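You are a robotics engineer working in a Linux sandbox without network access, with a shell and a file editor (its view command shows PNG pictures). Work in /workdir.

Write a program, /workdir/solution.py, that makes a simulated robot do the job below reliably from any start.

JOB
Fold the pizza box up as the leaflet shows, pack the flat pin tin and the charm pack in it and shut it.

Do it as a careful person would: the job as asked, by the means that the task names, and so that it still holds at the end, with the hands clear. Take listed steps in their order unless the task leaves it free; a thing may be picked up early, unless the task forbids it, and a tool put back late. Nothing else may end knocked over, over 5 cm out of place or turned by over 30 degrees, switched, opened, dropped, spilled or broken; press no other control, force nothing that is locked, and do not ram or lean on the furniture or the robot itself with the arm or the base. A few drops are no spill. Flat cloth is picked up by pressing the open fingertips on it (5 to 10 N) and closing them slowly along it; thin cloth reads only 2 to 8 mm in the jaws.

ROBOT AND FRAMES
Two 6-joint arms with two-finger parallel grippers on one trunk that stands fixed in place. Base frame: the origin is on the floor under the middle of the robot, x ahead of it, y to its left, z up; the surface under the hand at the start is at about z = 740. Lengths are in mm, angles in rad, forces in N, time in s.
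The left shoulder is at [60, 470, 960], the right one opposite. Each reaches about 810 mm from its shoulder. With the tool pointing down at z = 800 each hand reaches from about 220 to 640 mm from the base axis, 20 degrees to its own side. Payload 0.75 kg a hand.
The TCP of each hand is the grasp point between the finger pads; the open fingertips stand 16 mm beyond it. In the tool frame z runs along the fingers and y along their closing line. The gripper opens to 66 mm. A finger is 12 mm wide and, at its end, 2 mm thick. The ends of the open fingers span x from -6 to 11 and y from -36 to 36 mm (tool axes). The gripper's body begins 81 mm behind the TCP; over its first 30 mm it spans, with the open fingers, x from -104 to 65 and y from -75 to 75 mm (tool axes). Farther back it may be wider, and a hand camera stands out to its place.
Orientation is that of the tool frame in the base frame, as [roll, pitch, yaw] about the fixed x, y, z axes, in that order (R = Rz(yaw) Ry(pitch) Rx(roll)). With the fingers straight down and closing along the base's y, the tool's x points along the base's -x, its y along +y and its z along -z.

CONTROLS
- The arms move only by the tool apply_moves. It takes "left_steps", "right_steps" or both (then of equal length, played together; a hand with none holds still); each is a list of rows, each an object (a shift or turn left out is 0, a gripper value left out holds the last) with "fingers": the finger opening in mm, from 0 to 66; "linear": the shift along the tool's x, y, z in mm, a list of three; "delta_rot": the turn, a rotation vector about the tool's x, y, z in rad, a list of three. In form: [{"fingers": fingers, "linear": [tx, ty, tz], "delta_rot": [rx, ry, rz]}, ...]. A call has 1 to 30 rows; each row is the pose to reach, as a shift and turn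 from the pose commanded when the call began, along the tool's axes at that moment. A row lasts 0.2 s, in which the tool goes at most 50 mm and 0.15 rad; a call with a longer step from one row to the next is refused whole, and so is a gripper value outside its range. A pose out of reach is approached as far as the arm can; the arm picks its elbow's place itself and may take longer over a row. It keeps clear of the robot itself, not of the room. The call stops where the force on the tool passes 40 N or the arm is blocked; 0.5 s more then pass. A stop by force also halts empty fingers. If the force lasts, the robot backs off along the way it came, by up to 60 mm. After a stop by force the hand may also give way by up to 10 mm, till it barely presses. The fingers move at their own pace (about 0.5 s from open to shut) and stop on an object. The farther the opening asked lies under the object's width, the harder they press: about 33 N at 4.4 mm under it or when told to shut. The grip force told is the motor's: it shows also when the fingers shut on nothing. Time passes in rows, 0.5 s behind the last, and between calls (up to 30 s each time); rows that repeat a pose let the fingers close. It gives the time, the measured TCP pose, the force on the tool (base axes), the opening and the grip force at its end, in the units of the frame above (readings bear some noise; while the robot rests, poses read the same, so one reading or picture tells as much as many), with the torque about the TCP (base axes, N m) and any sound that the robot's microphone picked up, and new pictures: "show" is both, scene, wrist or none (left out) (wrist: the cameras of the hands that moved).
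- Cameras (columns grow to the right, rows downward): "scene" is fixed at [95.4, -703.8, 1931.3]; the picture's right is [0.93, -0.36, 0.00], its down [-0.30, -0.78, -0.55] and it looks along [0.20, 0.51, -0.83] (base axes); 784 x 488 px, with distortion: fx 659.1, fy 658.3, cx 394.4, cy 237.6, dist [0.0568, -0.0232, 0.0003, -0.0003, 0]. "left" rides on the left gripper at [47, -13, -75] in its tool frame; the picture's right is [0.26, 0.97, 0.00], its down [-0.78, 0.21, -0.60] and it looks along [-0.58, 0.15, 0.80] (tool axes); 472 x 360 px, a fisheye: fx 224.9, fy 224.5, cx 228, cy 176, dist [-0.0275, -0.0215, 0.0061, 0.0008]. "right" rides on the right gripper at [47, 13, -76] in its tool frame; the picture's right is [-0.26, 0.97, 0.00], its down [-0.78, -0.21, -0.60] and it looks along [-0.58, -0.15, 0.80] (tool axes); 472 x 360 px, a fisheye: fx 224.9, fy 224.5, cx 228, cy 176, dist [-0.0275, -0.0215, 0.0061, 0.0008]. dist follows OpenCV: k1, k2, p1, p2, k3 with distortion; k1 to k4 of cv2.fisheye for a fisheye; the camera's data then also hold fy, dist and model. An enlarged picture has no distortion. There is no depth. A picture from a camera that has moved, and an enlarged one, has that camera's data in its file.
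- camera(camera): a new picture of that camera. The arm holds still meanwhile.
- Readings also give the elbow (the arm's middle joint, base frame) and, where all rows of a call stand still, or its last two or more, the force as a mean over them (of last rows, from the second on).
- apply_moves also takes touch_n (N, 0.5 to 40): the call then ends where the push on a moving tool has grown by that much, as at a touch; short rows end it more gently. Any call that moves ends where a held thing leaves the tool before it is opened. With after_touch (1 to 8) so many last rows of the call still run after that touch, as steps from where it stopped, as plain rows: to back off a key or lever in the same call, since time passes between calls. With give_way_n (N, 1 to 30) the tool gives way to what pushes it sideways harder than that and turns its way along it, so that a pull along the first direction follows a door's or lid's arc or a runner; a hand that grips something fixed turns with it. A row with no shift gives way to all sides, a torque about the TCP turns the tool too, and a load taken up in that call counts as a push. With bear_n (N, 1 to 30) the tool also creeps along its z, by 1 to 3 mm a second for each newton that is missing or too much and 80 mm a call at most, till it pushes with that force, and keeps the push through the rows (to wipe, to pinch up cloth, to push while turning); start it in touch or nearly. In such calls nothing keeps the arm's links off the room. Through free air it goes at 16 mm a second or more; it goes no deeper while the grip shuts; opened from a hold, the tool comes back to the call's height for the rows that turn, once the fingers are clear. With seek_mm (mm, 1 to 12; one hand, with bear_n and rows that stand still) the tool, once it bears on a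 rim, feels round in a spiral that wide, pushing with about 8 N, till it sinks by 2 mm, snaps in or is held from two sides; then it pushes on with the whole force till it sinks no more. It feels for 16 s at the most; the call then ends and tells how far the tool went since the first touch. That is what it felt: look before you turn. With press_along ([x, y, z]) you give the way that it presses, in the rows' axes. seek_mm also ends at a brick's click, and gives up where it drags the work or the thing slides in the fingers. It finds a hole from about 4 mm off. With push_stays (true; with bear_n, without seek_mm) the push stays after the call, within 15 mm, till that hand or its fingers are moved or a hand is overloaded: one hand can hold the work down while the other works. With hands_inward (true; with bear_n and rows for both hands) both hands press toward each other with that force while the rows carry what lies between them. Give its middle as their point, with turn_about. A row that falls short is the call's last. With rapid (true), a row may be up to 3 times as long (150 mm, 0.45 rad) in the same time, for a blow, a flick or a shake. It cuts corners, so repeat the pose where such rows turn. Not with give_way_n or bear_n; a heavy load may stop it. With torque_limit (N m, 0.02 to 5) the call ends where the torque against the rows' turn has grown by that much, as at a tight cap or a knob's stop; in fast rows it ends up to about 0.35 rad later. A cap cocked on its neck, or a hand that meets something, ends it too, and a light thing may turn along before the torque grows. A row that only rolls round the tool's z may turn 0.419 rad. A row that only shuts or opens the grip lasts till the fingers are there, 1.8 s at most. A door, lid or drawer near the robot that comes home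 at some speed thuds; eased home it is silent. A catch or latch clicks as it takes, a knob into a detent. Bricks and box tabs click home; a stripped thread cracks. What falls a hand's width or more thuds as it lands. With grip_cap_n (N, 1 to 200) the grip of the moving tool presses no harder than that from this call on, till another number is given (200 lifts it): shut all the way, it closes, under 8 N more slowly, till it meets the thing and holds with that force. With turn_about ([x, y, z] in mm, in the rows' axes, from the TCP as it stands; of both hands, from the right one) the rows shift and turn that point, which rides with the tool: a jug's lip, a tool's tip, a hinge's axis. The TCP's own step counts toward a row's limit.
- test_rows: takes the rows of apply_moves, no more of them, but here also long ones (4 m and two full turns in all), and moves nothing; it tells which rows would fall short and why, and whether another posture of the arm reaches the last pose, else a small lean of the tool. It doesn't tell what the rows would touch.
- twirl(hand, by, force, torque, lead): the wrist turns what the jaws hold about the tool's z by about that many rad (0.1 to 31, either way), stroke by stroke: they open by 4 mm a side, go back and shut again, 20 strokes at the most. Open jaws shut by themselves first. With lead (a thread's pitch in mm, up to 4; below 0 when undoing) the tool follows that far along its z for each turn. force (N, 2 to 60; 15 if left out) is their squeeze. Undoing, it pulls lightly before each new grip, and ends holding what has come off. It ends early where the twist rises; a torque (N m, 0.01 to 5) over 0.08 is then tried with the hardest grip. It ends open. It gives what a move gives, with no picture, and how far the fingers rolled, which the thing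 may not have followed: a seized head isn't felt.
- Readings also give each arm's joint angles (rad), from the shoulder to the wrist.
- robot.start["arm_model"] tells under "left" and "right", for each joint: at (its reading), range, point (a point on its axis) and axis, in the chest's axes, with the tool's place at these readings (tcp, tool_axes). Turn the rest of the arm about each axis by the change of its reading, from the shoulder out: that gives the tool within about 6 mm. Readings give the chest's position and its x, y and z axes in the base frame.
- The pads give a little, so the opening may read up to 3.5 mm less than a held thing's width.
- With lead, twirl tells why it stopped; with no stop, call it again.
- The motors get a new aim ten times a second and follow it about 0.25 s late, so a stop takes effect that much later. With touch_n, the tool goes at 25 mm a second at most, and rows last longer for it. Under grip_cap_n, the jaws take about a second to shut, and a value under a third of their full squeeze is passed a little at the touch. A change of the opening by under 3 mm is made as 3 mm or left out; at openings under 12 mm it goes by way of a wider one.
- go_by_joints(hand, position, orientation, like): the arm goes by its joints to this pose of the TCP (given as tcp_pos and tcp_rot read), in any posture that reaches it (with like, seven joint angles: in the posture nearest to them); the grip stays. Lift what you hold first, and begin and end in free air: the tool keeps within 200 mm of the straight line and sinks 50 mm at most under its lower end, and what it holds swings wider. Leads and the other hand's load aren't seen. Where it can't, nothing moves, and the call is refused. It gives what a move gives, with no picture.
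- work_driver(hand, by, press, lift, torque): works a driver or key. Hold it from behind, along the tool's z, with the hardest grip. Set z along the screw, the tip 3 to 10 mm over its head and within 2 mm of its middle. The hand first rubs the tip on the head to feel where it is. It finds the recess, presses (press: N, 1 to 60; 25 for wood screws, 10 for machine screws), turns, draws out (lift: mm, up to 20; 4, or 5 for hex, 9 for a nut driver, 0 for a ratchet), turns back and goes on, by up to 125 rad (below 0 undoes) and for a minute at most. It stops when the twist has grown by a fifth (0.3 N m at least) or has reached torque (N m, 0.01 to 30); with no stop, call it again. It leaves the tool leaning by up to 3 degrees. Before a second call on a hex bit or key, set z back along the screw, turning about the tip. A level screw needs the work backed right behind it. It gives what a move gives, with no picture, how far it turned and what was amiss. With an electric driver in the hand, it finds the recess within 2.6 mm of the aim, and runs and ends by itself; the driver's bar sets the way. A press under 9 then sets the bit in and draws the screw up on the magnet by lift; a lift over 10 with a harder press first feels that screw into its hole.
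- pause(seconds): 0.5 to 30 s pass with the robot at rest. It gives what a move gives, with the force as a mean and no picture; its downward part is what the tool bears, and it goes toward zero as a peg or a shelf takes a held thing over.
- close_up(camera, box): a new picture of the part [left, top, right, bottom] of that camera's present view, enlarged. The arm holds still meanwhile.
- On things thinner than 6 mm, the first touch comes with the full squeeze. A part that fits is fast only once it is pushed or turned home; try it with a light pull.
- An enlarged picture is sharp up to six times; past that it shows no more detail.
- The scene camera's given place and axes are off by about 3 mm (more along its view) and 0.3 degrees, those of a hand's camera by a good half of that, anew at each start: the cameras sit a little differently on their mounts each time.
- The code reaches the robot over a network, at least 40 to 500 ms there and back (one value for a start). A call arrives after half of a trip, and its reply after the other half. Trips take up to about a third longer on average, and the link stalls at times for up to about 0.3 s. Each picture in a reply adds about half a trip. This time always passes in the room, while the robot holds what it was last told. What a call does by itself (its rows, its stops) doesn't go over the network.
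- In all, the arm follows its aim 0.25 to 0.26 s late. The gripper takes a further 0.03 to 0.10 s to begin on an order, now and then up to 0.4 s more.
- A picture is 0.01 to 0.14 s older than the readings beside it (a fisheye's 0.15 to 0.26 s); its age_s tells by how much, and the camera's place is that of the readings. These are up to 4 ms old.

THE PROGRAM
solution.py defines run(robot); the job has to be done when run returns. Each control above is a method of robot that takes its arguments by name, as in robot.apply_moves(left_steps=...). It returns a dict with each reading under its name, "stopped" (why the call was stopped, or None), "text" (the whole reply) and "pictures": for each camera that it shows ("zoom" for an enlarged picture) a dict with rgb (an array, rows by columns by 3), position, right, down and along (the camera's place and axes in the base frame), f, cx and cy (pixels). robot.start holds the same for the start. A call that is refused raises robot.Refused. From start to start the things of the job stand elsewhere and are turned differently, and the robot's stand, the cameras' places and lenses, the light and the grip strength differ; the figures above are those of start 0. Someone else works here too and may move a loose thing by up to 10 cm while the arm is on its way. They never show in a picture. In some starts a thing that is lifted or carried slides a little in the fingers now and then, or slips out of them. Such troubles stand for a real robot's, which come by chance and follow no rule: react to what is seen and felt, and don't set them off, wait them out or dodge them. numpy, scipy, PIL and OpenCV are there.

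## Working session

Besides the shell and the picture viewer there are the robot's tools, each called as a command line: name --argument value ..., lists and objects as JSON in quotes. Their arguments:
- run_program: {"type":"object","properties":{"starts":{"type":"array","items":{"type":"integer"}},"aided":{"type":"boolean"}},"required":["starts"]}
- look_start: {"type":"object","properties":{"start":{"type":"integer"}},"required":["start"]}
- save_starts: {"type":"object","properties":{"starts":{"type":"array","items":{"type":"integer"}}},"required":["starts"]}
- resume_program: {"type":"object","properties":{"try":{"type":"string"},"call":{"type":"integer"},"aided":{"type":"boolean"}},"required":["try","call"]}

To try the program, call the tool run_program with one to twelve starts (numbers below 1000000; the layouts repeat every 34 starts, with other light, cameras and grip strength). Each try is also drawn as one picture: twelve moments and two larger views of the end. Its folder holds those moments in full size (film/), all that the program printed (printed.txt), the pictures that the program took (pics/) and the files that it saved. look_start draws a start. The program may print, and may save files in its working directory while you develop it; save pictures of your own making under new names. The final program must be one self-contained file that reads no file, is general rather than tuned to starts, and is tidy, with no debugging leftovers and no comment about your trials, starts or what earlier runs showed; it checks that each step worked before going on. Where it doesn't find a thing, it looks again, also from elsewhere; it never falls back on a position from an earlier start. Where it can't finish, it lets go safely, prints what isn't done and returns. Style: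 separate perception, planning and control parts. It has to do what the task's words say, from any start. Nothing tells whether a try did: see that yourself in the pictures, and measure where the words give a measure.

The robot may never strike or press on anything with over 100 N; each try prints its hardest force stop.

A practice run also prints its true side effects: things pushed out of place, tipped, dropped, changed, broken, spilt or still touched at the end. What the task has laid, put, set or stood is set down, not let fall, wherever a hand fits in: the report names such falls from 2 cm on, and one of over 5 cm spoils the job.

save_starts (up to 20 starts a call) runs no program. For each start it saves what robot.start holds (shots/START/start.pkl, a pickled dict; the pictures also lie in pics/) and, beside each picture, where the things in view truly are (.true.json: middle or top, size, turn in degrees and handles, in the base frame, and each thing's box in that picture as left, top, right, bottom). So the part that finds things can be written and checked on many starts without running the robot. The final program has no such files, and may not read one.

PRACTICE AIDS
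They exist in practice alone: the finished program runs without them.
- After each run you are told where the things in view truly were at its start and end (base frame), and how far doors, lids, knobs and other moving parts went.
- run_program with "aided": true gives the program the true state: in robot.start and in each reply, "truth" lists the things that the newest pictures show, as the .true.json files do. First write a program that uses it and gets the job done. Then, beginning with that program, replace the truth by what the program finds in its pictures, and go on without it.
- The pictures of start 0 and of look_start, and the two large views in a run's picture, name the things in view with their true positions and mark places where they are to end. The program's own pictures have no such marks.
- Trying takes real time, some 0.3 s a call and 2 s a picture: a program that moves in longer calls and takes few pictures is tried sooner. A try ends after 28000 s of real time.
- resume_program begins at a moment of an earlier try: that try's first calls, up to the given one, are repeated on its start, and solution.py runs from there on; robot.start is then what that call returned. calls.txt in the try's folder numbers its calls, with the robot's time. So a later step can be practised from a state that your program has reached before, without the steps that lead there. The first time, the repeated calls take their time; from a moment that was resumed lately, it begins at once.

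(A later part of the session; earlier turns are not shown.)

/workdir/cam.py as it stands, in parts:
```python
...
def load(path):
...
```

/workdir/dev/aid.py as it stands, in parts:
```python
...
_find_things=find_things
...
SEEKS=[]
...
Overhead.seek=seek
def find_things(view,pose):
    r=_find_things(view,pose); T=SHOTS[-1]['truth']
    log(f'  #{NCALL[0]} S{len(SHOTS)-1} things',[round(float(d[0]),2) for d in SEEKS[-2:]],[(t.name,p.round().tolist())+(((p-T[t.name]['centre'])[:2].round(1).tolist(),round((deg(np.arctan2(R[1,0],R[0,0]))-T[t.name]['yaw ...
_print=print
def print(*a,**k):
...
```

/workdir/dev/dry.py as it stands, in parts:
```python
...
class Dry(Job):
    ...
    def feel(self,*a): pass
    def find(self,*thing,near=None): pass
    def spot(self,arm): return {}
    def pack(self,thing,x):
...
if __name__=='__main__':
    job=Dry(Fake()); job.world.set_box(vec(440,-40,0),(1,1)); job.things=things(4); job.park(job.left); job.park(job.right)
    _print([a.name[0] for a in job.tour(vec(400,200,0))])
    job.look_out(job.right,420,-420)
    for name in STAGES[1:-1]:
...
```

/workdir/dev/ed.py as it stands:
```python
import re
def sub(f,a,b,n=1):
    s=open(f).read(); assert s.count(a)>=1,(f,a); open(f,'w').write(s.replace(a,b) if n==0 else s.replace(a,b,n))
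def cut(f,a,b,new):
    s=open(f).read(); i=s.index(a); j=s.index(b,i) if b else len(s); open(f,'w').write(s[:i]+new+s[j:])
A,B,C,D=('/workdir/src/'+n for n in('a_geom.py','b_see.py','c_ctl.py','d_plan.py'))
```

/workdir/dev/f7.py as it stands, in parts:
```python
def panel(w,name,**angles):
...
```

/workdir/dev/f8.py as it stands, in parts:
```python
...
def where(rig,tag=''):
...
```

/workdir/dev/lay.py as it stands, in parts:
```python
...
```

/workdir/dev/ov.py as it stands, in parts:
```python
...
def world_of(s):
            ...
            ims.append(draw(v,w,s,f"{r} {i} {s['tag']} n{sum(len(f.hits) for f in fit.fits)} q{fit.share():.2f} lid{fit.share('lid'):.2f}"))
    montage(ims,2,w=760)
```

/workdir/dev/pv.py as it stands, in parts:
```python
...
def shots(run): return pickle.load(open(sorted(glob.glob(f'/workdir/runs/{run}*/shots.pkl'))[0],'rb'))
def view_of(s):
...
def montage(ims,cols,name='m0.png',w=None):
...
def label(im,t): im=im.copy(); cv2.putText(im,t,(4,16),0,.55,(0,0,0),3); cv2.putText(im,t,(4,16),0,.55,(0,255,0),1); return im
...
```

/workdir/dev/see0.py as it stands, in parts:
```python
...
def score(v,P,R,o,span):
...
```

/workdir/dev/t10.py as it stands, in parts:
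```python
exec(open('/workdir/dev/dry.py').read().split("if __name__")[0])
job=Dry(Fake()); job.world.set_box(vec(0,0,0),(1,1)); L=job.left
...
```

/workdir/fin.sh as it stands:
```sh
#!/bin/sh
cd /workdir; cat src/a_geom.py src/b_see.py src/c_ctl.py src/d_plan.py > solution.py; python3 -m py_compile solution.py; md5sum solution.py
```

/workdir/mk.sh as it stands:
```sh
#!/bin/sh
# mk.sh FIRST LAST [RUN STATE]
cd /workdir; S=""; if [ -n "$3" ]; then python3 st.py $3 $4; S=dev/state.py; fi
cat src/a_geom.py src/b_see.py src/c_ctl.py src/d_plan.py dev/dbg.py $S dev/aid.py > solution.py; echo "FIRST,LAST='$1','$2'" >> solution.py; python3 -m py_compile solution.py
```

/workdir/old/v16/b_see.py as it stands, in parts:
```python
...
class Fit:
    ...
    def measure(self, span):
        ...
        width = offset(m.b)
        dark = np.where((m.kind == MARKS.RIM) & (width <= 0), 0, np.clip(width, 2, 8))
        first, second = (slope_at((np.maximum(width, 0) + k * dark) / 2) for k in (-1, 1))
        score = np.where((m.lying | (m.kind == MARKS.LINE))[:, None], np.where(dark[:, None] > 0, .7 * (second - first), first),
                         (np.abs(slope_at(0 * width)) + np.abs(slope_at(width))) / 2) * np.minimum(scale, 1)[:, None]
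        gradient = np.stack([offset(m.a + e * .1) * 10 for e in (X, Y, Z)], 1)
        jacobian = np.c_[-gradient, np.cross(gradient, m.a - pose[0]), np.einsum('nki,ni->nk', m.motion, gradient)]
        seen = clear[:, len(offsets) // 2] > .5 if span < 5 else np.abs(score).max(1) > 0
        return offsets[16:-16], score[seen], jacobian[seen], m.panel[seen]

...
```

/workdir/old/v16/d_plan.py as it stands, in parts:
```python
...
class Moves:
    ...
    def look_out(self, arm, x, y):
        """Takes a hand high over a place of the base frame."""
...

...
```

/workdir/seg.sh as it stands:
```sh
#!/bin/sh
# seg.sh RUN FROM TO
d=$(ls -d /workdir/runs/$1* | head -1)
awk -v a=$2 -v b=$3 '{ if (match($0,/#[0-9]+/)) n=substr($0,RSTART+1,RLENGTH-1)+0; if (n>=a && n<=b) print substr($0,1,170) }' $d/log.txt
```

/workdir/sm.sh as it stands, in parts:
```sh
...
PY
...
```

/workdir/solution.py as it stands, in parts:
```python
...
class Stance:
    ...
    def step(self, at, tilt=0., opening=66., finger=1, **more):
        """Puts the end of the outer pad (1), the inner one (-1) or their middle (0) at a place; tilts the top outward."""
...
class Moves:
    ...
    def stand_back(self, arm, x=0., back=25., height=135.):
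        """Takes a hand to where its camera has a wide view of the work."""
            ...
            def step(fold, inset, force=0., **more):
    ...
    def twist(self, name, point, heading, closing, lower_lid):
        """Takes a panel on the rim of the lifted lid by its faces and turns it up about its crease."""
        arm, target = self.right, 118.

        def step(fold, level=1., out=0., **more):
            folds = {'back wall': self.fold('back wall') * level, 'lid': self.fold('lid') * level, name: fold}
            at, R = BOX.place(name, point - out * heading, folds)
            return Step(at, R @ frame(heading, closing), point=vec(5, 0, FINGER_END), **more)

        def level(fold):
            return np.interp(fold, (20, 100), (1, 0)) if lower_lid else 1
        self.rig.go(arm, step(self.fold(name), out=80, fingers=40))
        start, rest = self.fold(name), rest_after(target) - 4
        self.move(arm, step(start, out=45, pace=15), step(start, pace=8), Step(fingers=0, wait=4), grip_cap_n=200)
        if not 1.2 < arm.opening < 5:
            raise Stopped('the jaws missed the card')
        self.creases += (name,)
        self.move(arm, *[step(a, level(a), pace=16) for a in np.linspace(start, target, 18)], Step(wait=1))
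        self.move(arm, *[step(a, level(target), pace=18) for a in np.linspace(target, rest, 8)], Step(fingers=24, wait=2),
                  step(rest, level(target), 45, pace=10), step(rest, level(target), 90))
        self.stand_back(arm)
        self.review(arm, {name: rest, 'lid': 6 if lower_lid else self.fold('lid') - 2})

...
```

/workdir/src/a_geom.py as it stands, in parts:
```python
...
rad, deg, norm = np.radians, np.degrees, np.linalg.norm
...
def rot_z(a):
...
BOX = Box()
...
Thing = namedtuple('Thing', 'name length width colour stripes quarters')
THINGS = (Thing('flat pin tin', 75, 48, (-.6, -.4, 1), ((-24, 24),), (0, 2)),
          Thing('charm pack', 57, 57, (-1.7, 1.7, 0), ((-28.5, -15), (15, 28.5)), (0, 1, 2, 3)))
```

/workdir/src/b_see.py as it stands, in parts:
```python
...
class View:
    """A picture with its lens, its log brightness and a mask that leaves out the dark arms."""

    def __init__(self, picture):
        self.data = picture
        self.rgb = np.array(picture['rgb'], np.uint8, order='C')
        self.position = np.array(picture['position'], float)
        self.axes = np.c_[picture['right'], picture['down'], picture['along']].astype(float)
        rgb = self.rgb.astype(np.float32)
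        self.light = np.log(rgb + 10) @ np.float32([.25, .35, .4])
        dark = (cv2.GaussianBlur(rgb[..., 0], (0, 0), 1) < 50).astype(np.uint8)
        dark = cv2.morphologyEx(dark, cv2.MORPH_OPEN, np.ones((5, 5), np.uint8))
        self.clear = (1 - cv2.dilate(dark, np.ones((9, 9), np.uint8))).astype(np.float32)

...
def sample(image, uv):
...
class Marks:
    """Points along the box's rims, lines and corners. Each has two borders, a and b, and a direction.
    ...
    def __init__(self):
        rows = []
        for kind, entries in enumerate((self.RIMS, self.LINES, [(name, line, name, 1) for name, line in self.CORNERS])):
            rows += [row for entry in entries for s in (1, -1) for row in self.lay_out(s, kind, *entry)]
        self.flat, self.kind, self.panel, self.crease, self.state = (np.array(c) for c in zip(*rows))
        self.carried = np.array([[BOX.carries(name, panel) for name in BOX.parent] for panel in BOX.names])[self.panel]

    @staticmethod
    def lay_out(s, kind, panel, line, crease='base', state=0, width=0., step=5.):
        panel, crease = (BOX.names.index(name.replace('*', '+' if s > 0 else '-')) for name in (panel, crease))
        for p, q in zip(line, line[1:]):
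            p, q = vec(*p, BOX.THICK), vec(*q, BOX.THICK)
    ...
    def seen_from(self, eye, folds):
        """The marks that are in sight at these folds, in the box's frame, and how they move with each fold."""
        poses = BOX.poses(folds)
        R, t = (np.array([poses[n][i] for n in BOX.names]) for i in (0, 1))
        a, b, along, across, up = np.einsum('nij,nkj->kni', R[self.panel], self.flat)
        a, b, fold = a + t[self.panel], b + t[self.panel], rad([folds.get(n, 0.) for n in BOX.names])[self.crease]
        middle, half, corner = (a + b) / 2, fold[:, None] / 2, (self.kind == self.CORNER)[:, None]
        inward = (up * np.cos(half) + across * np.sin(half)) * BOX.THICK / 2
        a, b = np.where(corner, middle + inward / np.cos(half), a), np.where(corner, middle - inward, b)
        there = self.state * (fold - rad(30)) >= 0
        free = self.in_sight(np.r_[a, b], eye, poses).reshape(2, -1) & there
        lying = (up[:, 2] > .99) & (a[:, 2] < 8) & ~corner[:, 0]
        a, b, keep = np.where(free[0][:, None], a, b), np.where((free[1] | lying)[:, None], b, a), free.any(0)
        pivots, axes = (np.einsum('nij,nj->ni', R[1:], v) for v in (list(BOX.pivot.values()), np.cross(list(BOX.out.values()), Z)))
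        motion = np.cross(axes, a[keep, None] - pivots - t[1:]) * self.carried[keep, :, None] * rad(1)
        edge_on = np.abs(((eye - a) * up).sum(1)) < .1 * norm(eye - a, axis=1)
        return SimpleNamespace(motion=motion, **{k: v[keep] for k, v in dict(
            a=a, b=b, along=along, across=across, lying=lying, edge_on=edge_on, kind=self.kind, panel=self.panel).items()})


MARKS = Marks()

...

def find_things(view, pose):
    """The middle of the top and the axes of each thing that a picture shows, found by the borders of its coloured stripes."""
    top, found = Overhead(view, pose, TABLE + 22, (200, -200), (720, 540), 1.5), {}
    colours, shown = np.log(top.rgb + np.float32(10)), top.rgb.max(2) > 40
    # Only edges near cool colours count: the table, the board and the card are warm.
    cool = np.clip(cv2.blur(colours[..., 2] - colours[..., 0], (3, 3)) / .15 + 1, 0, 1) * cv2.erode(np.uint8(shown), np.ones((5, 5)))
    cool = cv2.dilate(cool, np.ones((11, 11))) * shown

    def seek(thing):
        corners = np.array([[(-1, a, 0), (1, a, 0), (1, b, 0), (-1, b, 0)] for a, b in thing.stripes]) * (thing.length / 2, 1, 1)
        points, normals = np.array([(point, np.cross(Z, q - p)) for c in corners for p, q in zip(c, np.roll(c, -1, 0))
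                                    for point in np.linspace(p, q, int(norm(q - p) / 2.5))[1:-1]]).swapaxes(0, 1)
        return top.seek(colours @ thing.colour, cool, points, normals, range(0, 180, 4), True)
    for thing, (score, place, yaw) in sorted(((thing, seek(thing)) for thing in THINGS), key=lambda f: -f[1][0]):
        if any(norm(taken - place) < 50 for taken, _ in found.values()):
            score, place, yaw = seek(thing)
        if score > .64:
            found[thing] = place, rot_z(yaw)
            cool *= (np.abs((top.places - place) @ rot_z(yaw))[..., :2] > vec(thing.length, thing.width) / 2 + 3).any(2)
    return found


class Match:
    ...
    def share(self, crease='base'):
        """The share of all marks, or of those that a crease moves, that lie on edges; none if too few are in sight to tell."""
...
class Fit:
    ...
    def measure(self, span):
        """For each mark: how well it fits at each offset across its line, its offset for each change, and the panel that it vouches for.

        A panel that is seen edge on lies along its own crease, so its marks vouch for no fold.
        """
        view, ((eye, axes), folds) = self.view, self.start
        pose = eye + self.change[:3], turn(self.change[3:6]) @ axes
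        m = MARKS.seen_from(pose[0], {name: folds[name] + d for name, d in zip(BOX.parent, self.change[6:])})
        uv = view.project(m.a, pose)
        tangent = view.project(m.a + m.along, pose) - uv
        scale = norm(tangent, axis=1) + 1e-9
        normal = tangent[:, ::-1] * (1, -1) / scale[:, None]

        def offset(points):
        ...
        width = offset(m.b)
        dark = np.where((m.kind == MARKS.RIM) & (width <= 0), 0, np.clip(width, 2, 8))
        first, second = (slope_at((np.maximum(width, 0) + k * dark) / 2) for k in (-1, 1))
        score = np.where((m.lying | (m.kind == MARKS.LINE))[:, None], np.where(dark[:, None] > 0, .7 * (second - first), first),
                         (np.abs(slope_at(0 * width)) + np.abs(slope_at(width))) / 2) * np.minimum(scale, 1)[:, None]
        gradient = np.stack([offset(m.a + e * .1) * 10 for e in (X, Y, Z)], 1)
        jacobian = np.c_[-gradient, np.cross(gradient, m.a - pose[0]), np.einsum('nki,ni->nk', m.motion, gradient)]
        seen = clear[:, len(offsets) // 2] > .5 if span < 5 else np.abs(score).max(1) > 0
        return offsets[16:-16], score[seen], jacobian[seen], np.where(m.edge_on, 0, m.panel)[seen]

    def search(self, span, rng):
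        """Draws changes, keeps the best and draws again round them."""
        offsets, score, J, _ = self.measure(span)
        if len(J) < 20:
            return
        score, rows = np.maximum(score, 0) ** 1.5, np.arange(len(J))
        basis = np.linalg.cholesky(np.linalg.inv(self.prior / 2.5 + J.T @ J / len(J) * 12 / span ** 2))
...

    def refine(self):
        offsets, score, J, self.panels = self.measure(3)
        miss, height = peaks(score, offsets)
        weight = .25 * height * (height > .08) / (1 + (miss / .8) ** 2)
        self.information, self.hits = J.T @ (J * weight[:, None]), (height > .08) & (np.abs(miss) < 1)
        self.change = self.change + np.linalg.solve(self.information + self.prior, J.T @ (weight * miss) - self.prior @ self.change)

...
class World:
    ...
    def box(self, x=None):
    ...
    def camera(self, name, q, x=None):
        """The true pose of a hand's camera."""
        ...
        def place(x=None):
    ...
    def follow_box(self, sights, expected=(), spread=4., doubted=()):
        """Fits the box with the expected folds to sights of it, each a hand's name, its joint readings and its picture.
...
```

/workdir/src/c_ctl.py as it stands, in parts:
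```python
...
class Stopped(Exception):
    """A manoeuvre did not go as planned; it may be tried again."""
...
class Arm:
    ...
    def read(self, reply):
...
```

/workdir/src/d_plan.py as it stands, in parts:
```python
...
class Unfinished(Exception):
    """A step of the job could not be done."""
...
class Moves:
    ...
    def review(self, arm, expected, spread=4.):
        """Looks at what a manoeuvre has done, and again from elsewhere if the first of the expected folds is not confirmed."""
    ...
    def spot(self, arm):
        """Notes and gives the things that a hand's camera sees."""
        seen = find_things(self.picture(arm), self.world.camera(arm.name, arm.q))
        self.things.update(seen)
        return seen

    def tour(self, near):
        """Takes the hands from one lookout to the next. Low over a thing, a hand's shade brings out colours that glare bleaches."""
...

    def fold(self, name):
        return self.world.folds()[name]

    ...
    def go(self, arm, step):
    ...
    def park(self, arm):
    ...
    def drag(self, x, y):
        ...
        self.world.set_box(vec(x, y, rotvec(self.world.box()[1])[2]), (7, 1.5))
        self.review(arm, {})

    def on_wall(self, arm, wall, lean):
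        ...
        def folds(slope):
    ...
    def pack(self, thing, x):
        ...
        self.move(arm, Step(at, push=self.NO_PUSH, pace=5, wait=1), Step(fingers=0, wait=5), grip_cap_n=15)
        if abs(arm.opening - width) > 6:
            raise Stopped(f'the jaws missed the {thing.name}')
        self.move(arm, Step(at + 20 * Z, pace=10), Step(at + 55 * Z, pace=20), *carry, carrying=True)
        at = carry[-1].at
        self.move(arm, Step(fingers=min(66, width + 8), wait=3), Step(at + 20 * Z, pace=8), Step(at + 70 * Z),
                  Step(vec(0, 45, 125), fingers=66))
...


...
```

```bash
cd /workdir && awk '/===== pack_things/{f=1} /===== shut/{f=0} f' runs/141_start1039/log.txt | grep -v " go " | sed -E "s/flat pin //; s/, 762.0//g" | cut -c1-150 | head -42;  python3 - <<'EOF'
exec(open('/workdir/dev/pv.py').read().split("if __name__")[0])
S=shots('141_start1039'); n=len(S)
montage([label(view_of(S[i]).rgb,f"{i}") for i in list(range(n-26,n-22))+[n-18,n-17]],3,w=400)
EOF
```

```text
===== pack_things
  #326 S70 things [0.87, 0.37] [('tin', [404.0, 235.0], [1.0, 6.0], 0)]
#328 l pack [ -4. 276.  18.] err [-1.3 -0.1  0.6] F [ 3. -1.  5.] o 65.9
#329 l pack [ -4. 276.   4.] err [-1.2 -0.8  6.5] F [-14.   7.  16.] o 65.9
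#330 l pack [ -4. 276.  12.] err [-2.2 -1.1 -0.6] F [12. -5. -0.] o 47.3
#331 l pack [-38.   0.   6.] err [-1.3 -1.   1.3] F [-0. -0.  4.] o 47.3
#332 l pack [ -0.  45. 125.] err [1.9 0.2 1. ] F [ 13. -15.  -2.] o 65.9
  #334 S71 pack l n441 q0.73 T [405. -45.] 0.3 E [-0.6  0.3 -0.4] 
  #336 S72 things [0.49, 0.24] [('tin', [366.0, -38.0], [0.5, 8.0], 2)]
  #339 S73 things [0.52, 0.53] []
  #342 S74 things [0.46, 0.74] [('charm pack', [488.0, 193.0], [0.0, 5.0], -1)]
#344 l pack [ 84. 234.  18.] err [ 3.7 -2.8  8.4] F [-3.  2. 12.] o 65.9
PRINT Trying again to pack the charm pack: a finger came down on the charm pack
#345 l back_out [ 84. 234.  18.] err [ 3.7 -2.9  8.4] F [-2.  3. 12.] o 65.9
#348 r back_out [  -1. -324.   81.] err [-1.8 -0.1  0.1] F [-4.  3. -4.] o 8.0
#349 r back_out [  -1. -385.   96.] err [-0.6  1.2 -0.5] F [-2.  3. -8.] o 8.0
  #355 S76 take_stock lr n721 q0.60 h0.50 MORE T [404. -45.] 0.3 E [-0.8  0.3 -0.7] 
  #358 S77 things [0.7, 0.48] [('charm pack', [466.0, 212.0], [2.5, 4.5], 0)]
  #361 S78 things [0.56, 0.47] []
  #364 S79 things [0.5, 0.67] [('charm pack', [464.0, 212.0], [1.0, 4.5], 0)]
#366 l pack [ 59. 254.  18.] err [-0.4 -0.7 -0.6] F [ 3. -2.  5.] o 65.9
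#367 l pack [ 59. 254.   4.] err [ 1.2 -1.3  7.1] F [-12.   9.  16.] o 65.9
#368 l pack [ 59. 254.  12.] err [-1.7  0.7 -0.6] F [ 2. -0. -1.] o 55.3
#369 l pack [33.  0.  6.] err [-1.4  0.1  0.2] F [-16.  16.   6.] o 55.3
#370 l pack [ -0.  45. 125.] err [ 2.  -1.2  1.9] F [ 14. -14.  -1.] o 65.4
  #372 S80 pack l n445 q0.77 T [406. -45.] -0.0 E [ 0.5 -0.9 -0.4] 
  #374 S81 things [0.98, 0.62] [('tin', [368.0, -40.0], [1.0, 6.5], -2)]
  #377 S82 things [0.54, 0.41] [('tin', [368.0, -38.0], [1.0, 8.0], 2)]
  #380 S83 things [0.54, 0.45] [('tin', [366.0, -36.0], [-0.5, 9.5], 2)]
  #383 S84 things [0.57, 0.47] []
  #386 S85 things [0.59, 0.46] []
  #389 S86 things [0.53, 0.31] [('tin', [368.0, -34.0], [1.0, 12.5], -2)]
  #392 S87 things [0.53, 0.48] [('tin', [366.0, -36.0], [-0.5, 9.5], -2)]
  #395 S88 things [0.5, 0.34] [('tin', [365.0, -40.0], [-2.0, 6.5], -2)]
  #398 S89 things [0.55, 0.4] [('tin', [365.0, -38.0], [-2.0, 8.0], -2)]
  #401 S90 things [0.57, 0.47] [('tin', [365.0, -34.0], [-2.0, 12.5], -2)]
  #404 S91 things [0.58, 0.47] []
  #407 S92 things [0.57, 0.39] [('tin', [364.0, -36.0], [-3.5, 9.5], 2)]
  #410 S93 things [0.51, 0.3] [('tin', [366.0, -32.0], [-0.5, 14.0], -2)]
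  #413 S94 things [0.54, 0.42] [('tin', [371.0, -34.0], [4.0, 12.5], -2)]
  #416 S95 things [0.45, 0.25] []
  #419 S96 things [0.45, 0.21] [('tin', [364.0, -44.0], [-3.5, 2.0], 2)]
```

View /workdir/m0.png

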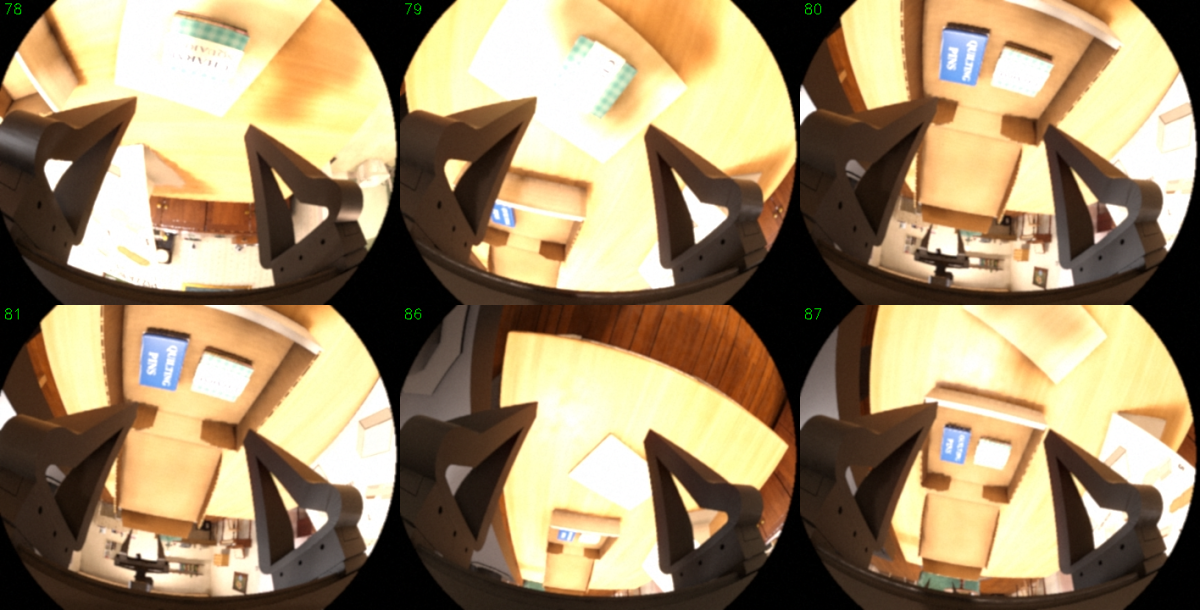

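```bash
cd /workdir && python3 - <<'EOF'
exec(open('/workdir/dev/ed.py').read())
sub(B,'''def find_things(view, pose):
    """The middle of the top and the axes of each thing that a picture shows, found by the borders of its coloured stripes."""''',
'''def find_things(view, pose, known):
    """The middle of the top and the axes of each thing that a picture shows, found by the borders of its coloured stripes.

    A fainter match will do at the place where the thing was last known to be.
    """''')
sub(B,"if score > .64:","if score > (.42 if thing in known and norm((place - known[thing][0])[:2]) < 13 else .64):")
sub(D,"self.world.camera(arm.name, arm.q))\n        self.things.update","self.world.camera(arm.name, arm.q), self.things)\n        self.things.update")
sub(D,'''        at = carry[-1].at
''','''        if abs(arm.opening - width) > 6:
            raise Stopped(f'the jaws lost the {thing.name}')
        at, (o, B) = carry[-1].at, self.world.box()
''')
sub(D,'''        self.review(arm, {})
        self.find(thing, near=self.world.box()[0] + at)''','''        self.things[thing] = o + B @ at, B @ rot_z(np.pi / 2)
        self.review(arm, {})
        # Unless a camera finds it elsewhere, it lies where the jaws have let it go.
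        self.sees(thing, near=o + B @ at)''')
cut(D,"    def find(self","    def fold(self, name)",'''    def sees(self, *things, near=None):
        """Looks for things; where their place is about known, first from where the left hand is and from over that place."""
        for arm in self.tour(near):
            seen = self.spot(arm)
            things = [thing for thing in things if thing not in seen]
            if not things:
                return True
        return False

    def find(self, *things, near=None):
        if not self.sees(*things, near=near):
            raise Unfinished('find the ' + ' and the '.join(thing.name for thing in things))

''')
sub('/workdir/dev/aid.py',"def find_things(view,pose):\n    r=_find_things(view,pose)","def find_things(view,pose,known):\n    SEEKS.clear(); r=_find_things(view,pose,known)")
sub('/workdir/dev/aid.py',"SEEKS[-2:]","SEEKS")
sub('/workdir/dev/dry.py',"job.look_out(job.right,420,-420)","job.park(job.right)")
sub('/workdir/dev/dry.py',"    def spot(self,arm)","    def sees(self,*t,near=None): return True\n    def spot(self,arm)")
EOF
./mk.sh calibrate finish; python3 dev/dry.py | cut -c1-160 | grep -c LIMIT; ./sm.sh 141 | cut -c1-140 | grep -v "^{\|latch l\|press_wall l"
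```

```text
0
## 141_start1018
  #110 S22 turn_ear r n330 q0.76 h0.46 T [ 402. -103.] -0.9 E [-0.6  0.9  0.1]
  #113 S23 turn_ear rr n677 q0.79 h0.58 MORE T [ 402. -103.] -0.9 E [-0.7  0.4  0.2]
  #162 S34 lift l n273 q0.73 h0.45 T [ 402. -103.] -0.5 E [-0.4 -0.4 -0.2]
  #165 S35 lift ll n640 q0.75 h0.59 MORE T [ 402. -103.] -0.5 E [-0.5 -0.7 -0.2]
== state finish at call 347 clock 739.3
## 141_start1037
PRINT Trying again to fold the front wall and latch it: the top of the front wall did not come down on the ears
  #187 S39 take_stock lr n929 q0.76 h0.80 MORE T [ 401. -106.] -2.0 E [ 0.1  2.4 -0.1] front wall=50(+6) wall top=41(-11)
  #229 S48 lift_edge r n148 q0.62 T [404. -46.] -0.1 E [ 0.4  3.7 -0.1]
  #282 S57 sweep r n410 q0.62 h0.48 T [404. -48.] -1.4 E [-0.2  1.2 -0.1]
  #285 S58 sweep rr n789 q0.63 h0.55 MORE T [404. -48.] -1.4 E [-0.7  0.9 -0.1]
  #364 S71 finish l n294 q0.64 T [401. -36.] -1.4 E [ 0.9 10.6 -0.1]
== state finish at call 364 clock 737.1
## 141_start1039
  #175 S38 lift l n277 q0.72 h0.38 T [ 401. -112.] -0.5 E [-0.3 -0.9 -0. ]
  #178 S39 lift ll n653 q0.66 h0.57 MORE T [ 401. -112.] -0.6 E [-0.5 -1.5 -0.1] front wall=8(-6)
  #194 S43 lift l n274 q0.72 h0.44 T [ 401. -113.] -0.8 E [-0.6 -0.8 -0.2]
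  #197 S44 lift ll n653 q0.66 h0.58 MORE T [ 401. -113.] -0.8 E [-0.7 -0.8 -0.3]
  #263 S58 lift r n466 q0.59 h0.40 T [407. -50.] 0.3 E [ 1.  -0.2 -0.5] lid=20(-26)
  #266 S59 lift rr n889 q0.71 h0.71 MORE T [407. -50.] 0.2 E [ 0.4 -0.4 -0.5]
PRINT Trying again to pack the charm pack: a finger came down on the charm pack
  #355 S76 take_stock lr n721 q0.60 h0.50 MORE T [404. -45.] 0.3 E [-0.8  0.3 -0.7]
<run_path>.Unfinished: find the charm pack
== state fold_back at call 323 clock 673.4
## 141_start1041
  #69 S14 sweep r n257 q0.65 h0.83 T [ 394. -112.] -4.1 E [2.  3.6 0.4]
  #109 S22 turn_ear r n349 q0.63 h0.46 T [ 401. -112.] -2.0 E [ 0.3  1.5 -0.5]
  #112 S23 turn_ear rr n700 q0.71 h0.65 MORE T [ 401. -112.] -2.2 E [ 0.6  1.3 -0.1]
  #144 S30 turn_ear l n300 q0.71 h0.50 T [ 402. -109.] -2.0 E [0.8 0.6 0.7]
  #147 S31 turn_ear ll n650 q0.69 h0.60 MORE T [ 402. -109.] -2.0 E [1.  1.3 0.7]
  #224 S47 lift r n445 q0.61 h0.45 T [404. -47.] 0.0 E [2.8 2.6 0. ]
  #227 S48 lift rr n881 q0.63 h0.57 MORE T [404. -47.] 0.0 E [1.5 2.4 0.2]
  #235 S49 twist r n415 q0.67 h0.47 T [404. -47.] -0.0 E [1.7 2.1 0.3]
  #238 S50 twist rr n840 q0.66 h0.76 MORE T [404. -47.] -0.0 E [1.  1.1 0.2]
  #326 S67 lower_lid l n196 q0.52 T [402. -39.] 1.4 E [-0.3 -1.7 -0.5]
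  #329 S68 lower_lid ll n392 q0.55 MORE T [403. -39.] 1.5 E [-0.1 -0.4 -0.2]
== state finish at call 357 clock 822.3
## 141_start1042
  #38 S9 drag r n320 q0.52 T [412. -95.] 0.2 E [-0.4 -0.  -0.1]
  #170 S36 lift l n277 q0.74 h0.43 T [ 402. -104.] -1.1 E [-0.9 -1.6  0.2]
  #173 S37 lift ll n659 q0.73 h0.65 MORE T [ 402. -104.] -1.1 E [-2.  -2.4  0.2]
  #224 S48 lift_edge r n153 q0.29 T [406. -49.] 0.2 E [-1.3 -1.   0.4]
  #233 S49 lift r n435 q0.40 h0.30 T [406. -49.] 0.2 E [-1.4 -0.7  0.4]
  #236 S50 lift rr n882 q0.35 h0.22 MORE T [406. -49.] 0.2 E [-1.4 -0.7  0.4]
  #239 S51 lift rrr n1348 q0.34 h0.23 MORE T [406. -49.] 0.1 E [-1.4 -0.7  0.4]
PRINT Trying again to lift the lid: the box does not look as it should
  #249 S53 take_stock rl n983 q0.50 h0.38 MORE T [408. -50.] 0.1 E [-2.2  0.9 -0.1]
  #261 S55 twist r n408 q0.48 h0.54 T [408. -50.] -0.2 E [-1.4 -0.3  0.2]
  #264 S56 twist rr n834 q0.49 h0.82 MORE T [408. -50.] -0.2 E [-1.4 -0.3  0.2]
  #267 S57 twist rrr n1307 q0.50 h0.83 MORE T [408. -50.] -0.2 E [ 0.9 -0.8  0.2]
  #276 S59 tow r n272 q0.44 T [404. -46.] 0.1 E [-1.7  2.8  0.3]
  #279 S60 tow rr n540 q0.66 MORE T [404. -46.] 0.1 E [-1.8  0.5 -0.2]
  #320 S68 sweep r n431 q0.52 h0.43 T [404. -49.] -0.2 E [-1.7  0.5 -1.4]
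  #323 S69 sweep rr n813 q0.54 h0.50 MORE T [404. -49.] -0.2 E [-2.6 -0.5  0.7]
  #326 S70 sweep rrr n1336 q0.52 h0.26 MORE T [404. -49.] -0.2 E [0.2 0.8 0.5]
PRINT Trying again to pack the flat pin tin: stopped in row 7 (left hand): the held thing left the tool; the commanded pose is now the measu
  #358 S75 take_stock lr n708 q0.66 h0.64 MORE T [403. -43.] -0.0 E [-1.6 -0.2  0.1]
== state finish at call 425 clock 1016.9
## 141_start52
  #90 S21 sweep r n252 q0.54 h0.70 T [ 387. -121.] -2.0 E [ 2.6  2.7 -0.1]
  #139 S31 turn_ear r n328 q0.66 h0.50 T [ 400. -114.] 2.5 E [ 0.5  0.4 -0.2]
  #142 S32 turn_ear rr n673 q0.70 h0.65 MORE T [ 400. -114.] 2.5 E [ 0.6 -0.2 -0.2]
  #191 S43 lift l n274 q0.67 h0.27 T [ 400. -115.] 3.1 E [0.5 0.3 0.2]
  #194 S44 lift ll n645 q0.69 h0.63 MORE T [ 400. -115.] 3.1 E [ 0.4  0.2 -0. ]
  #254 S56 lift r n439 q0.67 h0.51 T [402. -49.] 0.4 E [ 2.9 -1.4 -0.5]
  #257 S57 lift rr n874 q0.66 h0.63 MORE T [402. -49.] 0.4 E [ 1.  -0.7 -0.3]
== state finish at call 379 clock 850.1
```

```bash
cd /workdir && sed -i 's/montage(ims,2,w=760)/montage(ims,3,w=520)/' dev/ov.py && python3 dev/ov.py "[('141_start1042',(48,49,68))]" true; ./seg.sh 141_start1042 340 352 | cut -c1-150
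```

```text
#340 l go [ 90. 339.  86.] err [-1.1  3.1  0.5] F [-5.  3.  3.] o 66.0
  #342 S73 things [0.98, 0.94] [('flat pin tin', [496.0, 298.0, 762.0], [2.5, -2.0], 1), ('charm pack', [580.0, 248.0, 762.0], [5.5, -3.5], 0)]
#343 l go [ 90. 344.  86.] err [2.2 0.5 3.2] F [10. -7. -4.] o 66.0
#344 l pack [ 90. 344.  18.] err [ 1.5  1.8 -0.5] F [ 2. -2.  4.] o 66.0
#345 l pack [ 90. 344.   4.] err [2.1 1.2 6.9] F [-7.  2. 16.] o 66.0
#346 l pack [ 90. 344.  12.] err [-1.9  2.5  0.6] F [ 7. -4.  0.] o 47.4
  !#347 stopped in row 7 (left hand): the held thing left the tool; the comman | stopped in row 7 (left hand): the held thing left the tool; the comma
#347 l pack [ 87. 337.  71.] err [0. 0. 0.] F [-10.   6.   2.] o 32.5
PRINT Trying again to pack the flat pin tin: stopped in row 7 (left hand): the held thing left the tool; the commanded pose is now the measured one
#348 l back_out [ 87. 337.  71.] err [-1.1  1.6 -6.7] F [-10.   8.   3.] o 40.6
#349 l go [-20. 270. 150.] err [ 2.7 -1.2 -2.3] F [10. -8. -3.] o 65.7
#351 r back_out [   0. -324.   81.] err [0.2 0.2 1.4] F [-3.  2. -7.] o 8.1
#352 r back_out [   0. -385.   96.] err [0.2 2.  1.1] F [-3.  3. -6.] o 8.1
```

View /workdir/m0.png

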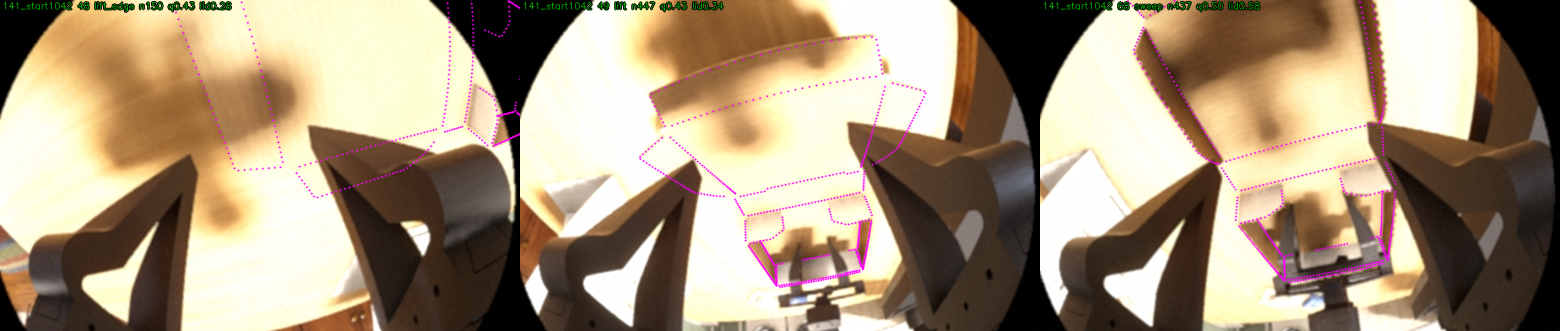

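```bash
cd /workdir && cat > dev/t18.py <<'EOF'
import os; os.environ['OMP_NUM_THREADS']=os.environ['OPENBLAS_NUM_THREADS']='1'
exec(open('/workdir/dev/ov.py').read().split("if __name__==")[0]); cv2.setNumThreads(1)
up={'side+':87,'front ear+':-17,'back ear+':-17}
CASES=[('141_start1042',i,None) for i in (9,48,49,55,59,68)]+[('141_start1042',49,{'lid':0}),('141_start1042',49,{'wing-':60}),('141_start1042',49,{'wing+':60}),('141_start1042',49,{'flap':60}),('141_start1042',55,{'wing-':0}),('141_start1042',55,{'wing-':96}),('141_start1042',9,up),('141_start1039',9,up)]+[('130_start32',14,up),('130_start32',22,up),('130_start35',14,up),('134_start35',14,up),('134_start37',15,up),('134_start32',56,None),('134_start32',61,None)]
def run(c):
    r,i,e=c; s=shots(r)[i]
    while 'kw' not in s: i+=1; s=shots(r)[i]
    w,v=world_of(s); kw=dict(s['kw']); kw['doubted']=()
    if e: kw['expected']={**e,**{k:x for k,x in dict(kw.get('expected',())).items() if k not in e}}
    m=w.follow_box([(s['hand'],s['q'],v)],**kw); c=(list(kw.get('expected',()))+['base'])[0]
    return f"{r[4:]} {i} {'FALSE' if e else ''} {c} q{m.share():.2f} h{m.share(c):.2f} {w.folds().get(c,0):.0f}/{s['angles'].get(c,0):.0f}"
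import multiprocessing as mp
with mp.Pool(2) as p: print(*p.map(run,CASES),sep='\n')
EOF
python3 dev/t18.py > /tmp/a.txt; python3 - <<'EOF'
exec(open('/workdir/dev/ed.py').read())
sub(B,'''"""A picture with its lens, its log brightness and a mask that leaves out the dark arms."""''','''"""A picture with its lens, its log brightness, a mask that leaves out the dark arms and one of what glare has bleached."""''')
sub(B,'''.astype(np.float32)

    def pixels''','''.astype(np.float32)
        self.bleached = np.float32(cv2.blur(rgb[..., 1], (5, 5)) > 245)

    def pixels''')
sub(B,"lying=lying, edge_on=edge_on,","up=up, lying=lying, edge_on=edge_on,")
cut(B,"its offset for each change, and the panel that it vouches for.","        view, ((eye",'''its offset for each change, the panel that it
        vouches for and whether glare may hide it. A panel that is seen edge on lies along its own crease, and tells no fold.
        """
''')
sub(B,"        return offsets[16:-16], score[seen], jacobian[seen], np.where(m.edge_on, 0, m.panel)[seen]",
"""        bleached = sample(view.bleached, uv[None])[0] * m.up[:, 2] > .8
        return offsets[16:-16], score[seen], jacobian[seen], np.where(m.edge_on, 0, m.panel)[seen], bleached[seen]""")
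sub(B,"offsets, score, J, _ = self.measure(span)","offsets, score, J = self.measure(span)[:3]")
sub(B,"offsets, score, J, self.panels = self.measure(3)","offsets, score, J, panels, bleached = self.measure(3)")
sub(B,"""        self.information, self.hits = J.T @ (J * weight[:, None]), (height > .08) & (np.abs(miss) < 1)
""","""        self.information, hits = J.T @ (J * weight[:, None]), (height > .08) & (np.abs(miss) < 1)
        self.hits, self.panels = hits[hits | ~bleached], panels[hits | ~bleached]
""")
EOF
python3 dev/t18.py | sed -E 's/.* (q0.*)/\1/' > /tmp/b.txt; paste /tmp/a.txt /tmp/b.txt
```

```text
start1042 9  base q0.53 h0.53 0/0	q0.79 h0.79 0/0
start1042 48  base q0.31 h0.31 0/0	q0.55 h0.55 0/0
start1042 49  lid q0.39 h0.30 21/24	q0.54 h0.64 23/24
start1042 55  wing- q0.48 h0.54 60/60	q0.59 h0.54 60/60
start1042 59  base q0.43 h0.43 0/0	q0.44 h0.44 0/0
start1042 68  wing- q0.51 h0.43 96/95	q0.52 h0.43 93/95
start1042 49 FALSE lid q0.37 h0.29 0/24	q0.52 h0.51 -2/24
start1042 49 FALSE wing- q0.40 h0.01 60/1	q0.51 h0.01 60/1
start1042 49 FALSE wing+ q0.38 h0.02 60/1	q0.46 h0.02 60/1
start1042 49 FALSE flap q0.31 h0.00 60/1	q0.48 h0.00 60/1
start1042 55 FALSE wing- q0.47 h0.06 0/60	q0.60 h0.00 -0/60
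start1042 55 FALSE wing- q0.47 h0.64 96/60	q0.58 h0.64 96/60
start1042 9 FALSE side+ q0.39 h0.06 87/0	q0.51 h0.06 87/0
start1039 12 FALSE side+ q0.52 h0.21 87/0	q0.53 h0.21 88/0
start32 14 FALSE side+ q0.43 h0.18 87/-0	q0.43 h0.18 87/-0
start32 22 FALSE side+ q0.60 h0.35 85/-0	q0.60 h0.35 85/-0
start35 14 FALSE side+ q0.53 h0.22 87/9	q0.53 h0.22 87/9
start35 14 FALSE side+ q0.55 h0.14 87/21	q0.55 h0.14 87/21
start37 15 FALSE side+ q0.49 h0.20 87/23	q0.49 h0.20 87/23
start32 56  wing+ q0.62 h0.00 106/65	q0.62 h0.00 106/65
start32 61  wing- q0.68 h0.00 99/59	q0.68 h0.00 99/59
```

```bash
cd /workdir && python3 - <<'EOF'
exec(open('/workdir/dev/ed.py').read())
sub(B,"""for panel in BOX.names])[self.panel]

    @staticmethod
    def lay_out""","""for panel in BOX.names])[self.panel]
        parents = np.array([BOX.names.index(BOX.parent.get(panel, panel)) for panel in BOX.names])
        self.vouched = np.where(self.kind == self.CORNER, parents[self.panel], self.panel)

    @staticmethod
    def lay_out""")
sub(B,'''        """The marks that are in sight at these folds, in the box's frame, and how they move with each fold."""''',
'''        """The marks in sight at these folds, in the box's frame, how they move with each fold and which panel each vouches for.

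        Marks that lie along a crease, like those of a panel that is seen edge on, tell nothing about its fold.
        """''')
cut(B,"        edge_on = np.abs(((eye","MARKS = Marks()","""        edge_on = (np.abs(((eye - a) * up).sum(1)) < .1 * norm(eye - a, axis=1)) & ~corner[:, 0]
        return SimpleNamespace(motion=motion, **{k: v[keep] for k, v in dict(
            a=a, b=b, along=along, across=across, up=up, lying=lying, kind=self.kind, panel=self.vouched * ~edge_on).items()})


""")
cut(B,'"""For each mark: how well it fits',"        view, ((eye",'''"""For each mark: its fit at each offset across its line, its offset for each change, its panel and whether it is in glare."""
''')
sub(B,"np.where(m.edge_on, 0, m.panel)[seen]","m.panel[seen]")
EOF
python3 dev/t18.py | sed -E 's/start//' | paste - - ; cat > dev/t19.py <<'EOF'
"""distribution of h in first review looks"""
import os; os.environ['OMP_NUM_THREADS']=os.environ['OPENBLAS_NUM_THREADS']='1'
exec(open('/workdir/dev/ov.py').read().split("if __name__==")[0]); cv2.setNumThreads(1)
def run(d):
    S=pickle.load(open(d+'/shots.pkl','rb')); out=[]
    for i,s in enumerate(S):
        if not s.get('kw',{}).get('expected') or not s.get('angles') or s.get('sights',1)>1: continue
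        w,v=world_of(s); c=list(s['kw']['expected'])[0]
        m=w.follow_box([(s['hand'],s['q'],v)],**s['kw'])
        out.append((s['tag']+' '+c,f"{m.share(c)*100:.0f}"+('!' if abs(w.folds()[c]-s['angles'][c])>8 else '')))
    return out
import multiprocessing as mp,collections
D=collections.defaultdict(list)
with mp.Pool(2) as p:
    for k,v in sum(p.map(run,[d for r in sys.argv[1].split(',') for d in sorted(glob.glob(f'runs/{r}*'))]),[]): D[k].append(v)
for k,v in D.items(): print(k,*sorted(v,key=lambda x:int(x.strip('!'))))
EOF
python3 dev/t19.py 136,141
```

```text
1042 9  base q0.79 h0.79 0/0	1042 48  base q0.55 h0.55 0/0
1042 49  lid q0.54 h0.64 23/24	1042 55  wing- q0.59 h0.00 60/60
1042 59  base q0.44 h0.44 0/0	1042 68  wing- q0.52 h0.57 93/95
1042 49 FALSE lid q0.52 h0.51 -2/24	1042 49 FALSE wing- q0.51 h0.00 60/1
1042 49 FALSE wing+ q0.46 h0.01 60/1	1042 49 FALSE flap q0.48 h0.00 60/1
1042 55 FALSE wing- q0.60 h0.00 -0/60	1042 55 FALSE wing- q0.58 h0.00 96/60
1042 9 FALSE side+ q0.51 h0.01 87/0	1039 12 FALSE side+ q0.53 h0.17 88/0
32 14 FALSE side+ q0.43 h0.06 87/-0	32 22 FALSE side+ q0.60 h0.23 85/-0
35 14 FALSE side+ q0.53 h0.07 87/9	35 14 FALSE side+ q0.55 h0.02 87/21
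37 15 FALSE side+ q0.49 h0.07 87/23	32 56  wing+ q0.62 h0.00 106/65
32 61  wing- q0.68 h0.00 99/59	
sweep side+ 47 48 59 62 63 66 67 68 69 70 70 71 73 73 74 74 75 77 78 78 80 80 80 86 90 93
sweep side- 63 65 70 74 75 79 80 84 85 89 90 95 100
turn_ear back ear+ 62 62 69 75 81 81 88 88 88 94 94 94 100
turn_ear back ear- 25 62 88 88 88 88 88 94 94 94 94 94 100
turn_ear front ear+ 61 67 78 78 78 78 83 83 83 83 89 94 94
turn_ear front ear- 50 61 61 72 72 78 83 83 83 83 83 83 83
lift front wall 27 35 43 44 45 48 57 71 71 73 73 75 78 81
latch front wall 52 88 88 94 95 95 95 96 97 98 99 99 100
press_wall front wall 96 96 98 98 98 98 100 100 100 100 100 100 100
lift lid 35! 39 40! 51 54 55 57 58 59 60 62 63 64
twist wing- 0 0 0 0 0 0 0 0 0 0 0 0 0
twist wing+ 77 85 86 86 89 89 95 95 95 100 100 100 100
twist flap 57 68 75 76 77 79 79 88 89 90 95 95 98
sweep wing+ 39 44 50 53 53 55 55 55 61 63 63 68 71
sweep wing- 45 57 57 61 68 70 70 71 71 78 78 79 86
raise_lid back wall 70 74 82 85 86 87 87 88 89 89 89 89 90
tuck_flap back wall 66 74 75 94 94 95 96 97 98 99 99 100
```

```bash
cd /workdir && python3 - <<'EOF'
exec(open('/workdir/dev/ed.py').read())
sub(D,"""step(rest, level(target), 90))
        self.stand_back(arm)""","""step(rest, level(target), 90))
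        self.stand_back(arm, -45 if point[0] < 0 else 0)""")
EOF
./mk.sh calibrate finish; python3 dev/dry.py | cut -c1-160 | grep -c "LIMIT\|Error"; ./fin.sh; mkdir -p old/v17; cp src/*.py old/v17/; sed -n 1,30p solution.py; awk 'length>140' solution.py | wc -l; python3 -m pyflakes solution.py 2>&1 | head
```

```text
0
689182bbdfdccef2f8f5d67bbb187c42  solution.py
"""Folds a pizza box from its flat blank, packs two things in it and shuts it.

The file has four parts: models (the arms and the box), perception, control and planning.
Lengths are in mm and forces in N; angles are in rad unless their name or use says degrees.
"""
import re
from collections import namedtuple
from types import SimpleNamespace

import cv2
import numpy as np
from scipy.ndimage import gaussian_filter1d
from scipy.spatial.transform import Rotation

X, Y, Z = np.eye(3)
TABLE = 740.0
FINGER_END = 15.6
rad, deg, norm = np.radians, np.degrees, np.linalg.norm


# ======================================================================== models

def vec(*values):
    return np.array(values, float)


def unit(v):
    return np.asarray(v, float) / norm(v)


2
python3.13: No module named pyflakes
```

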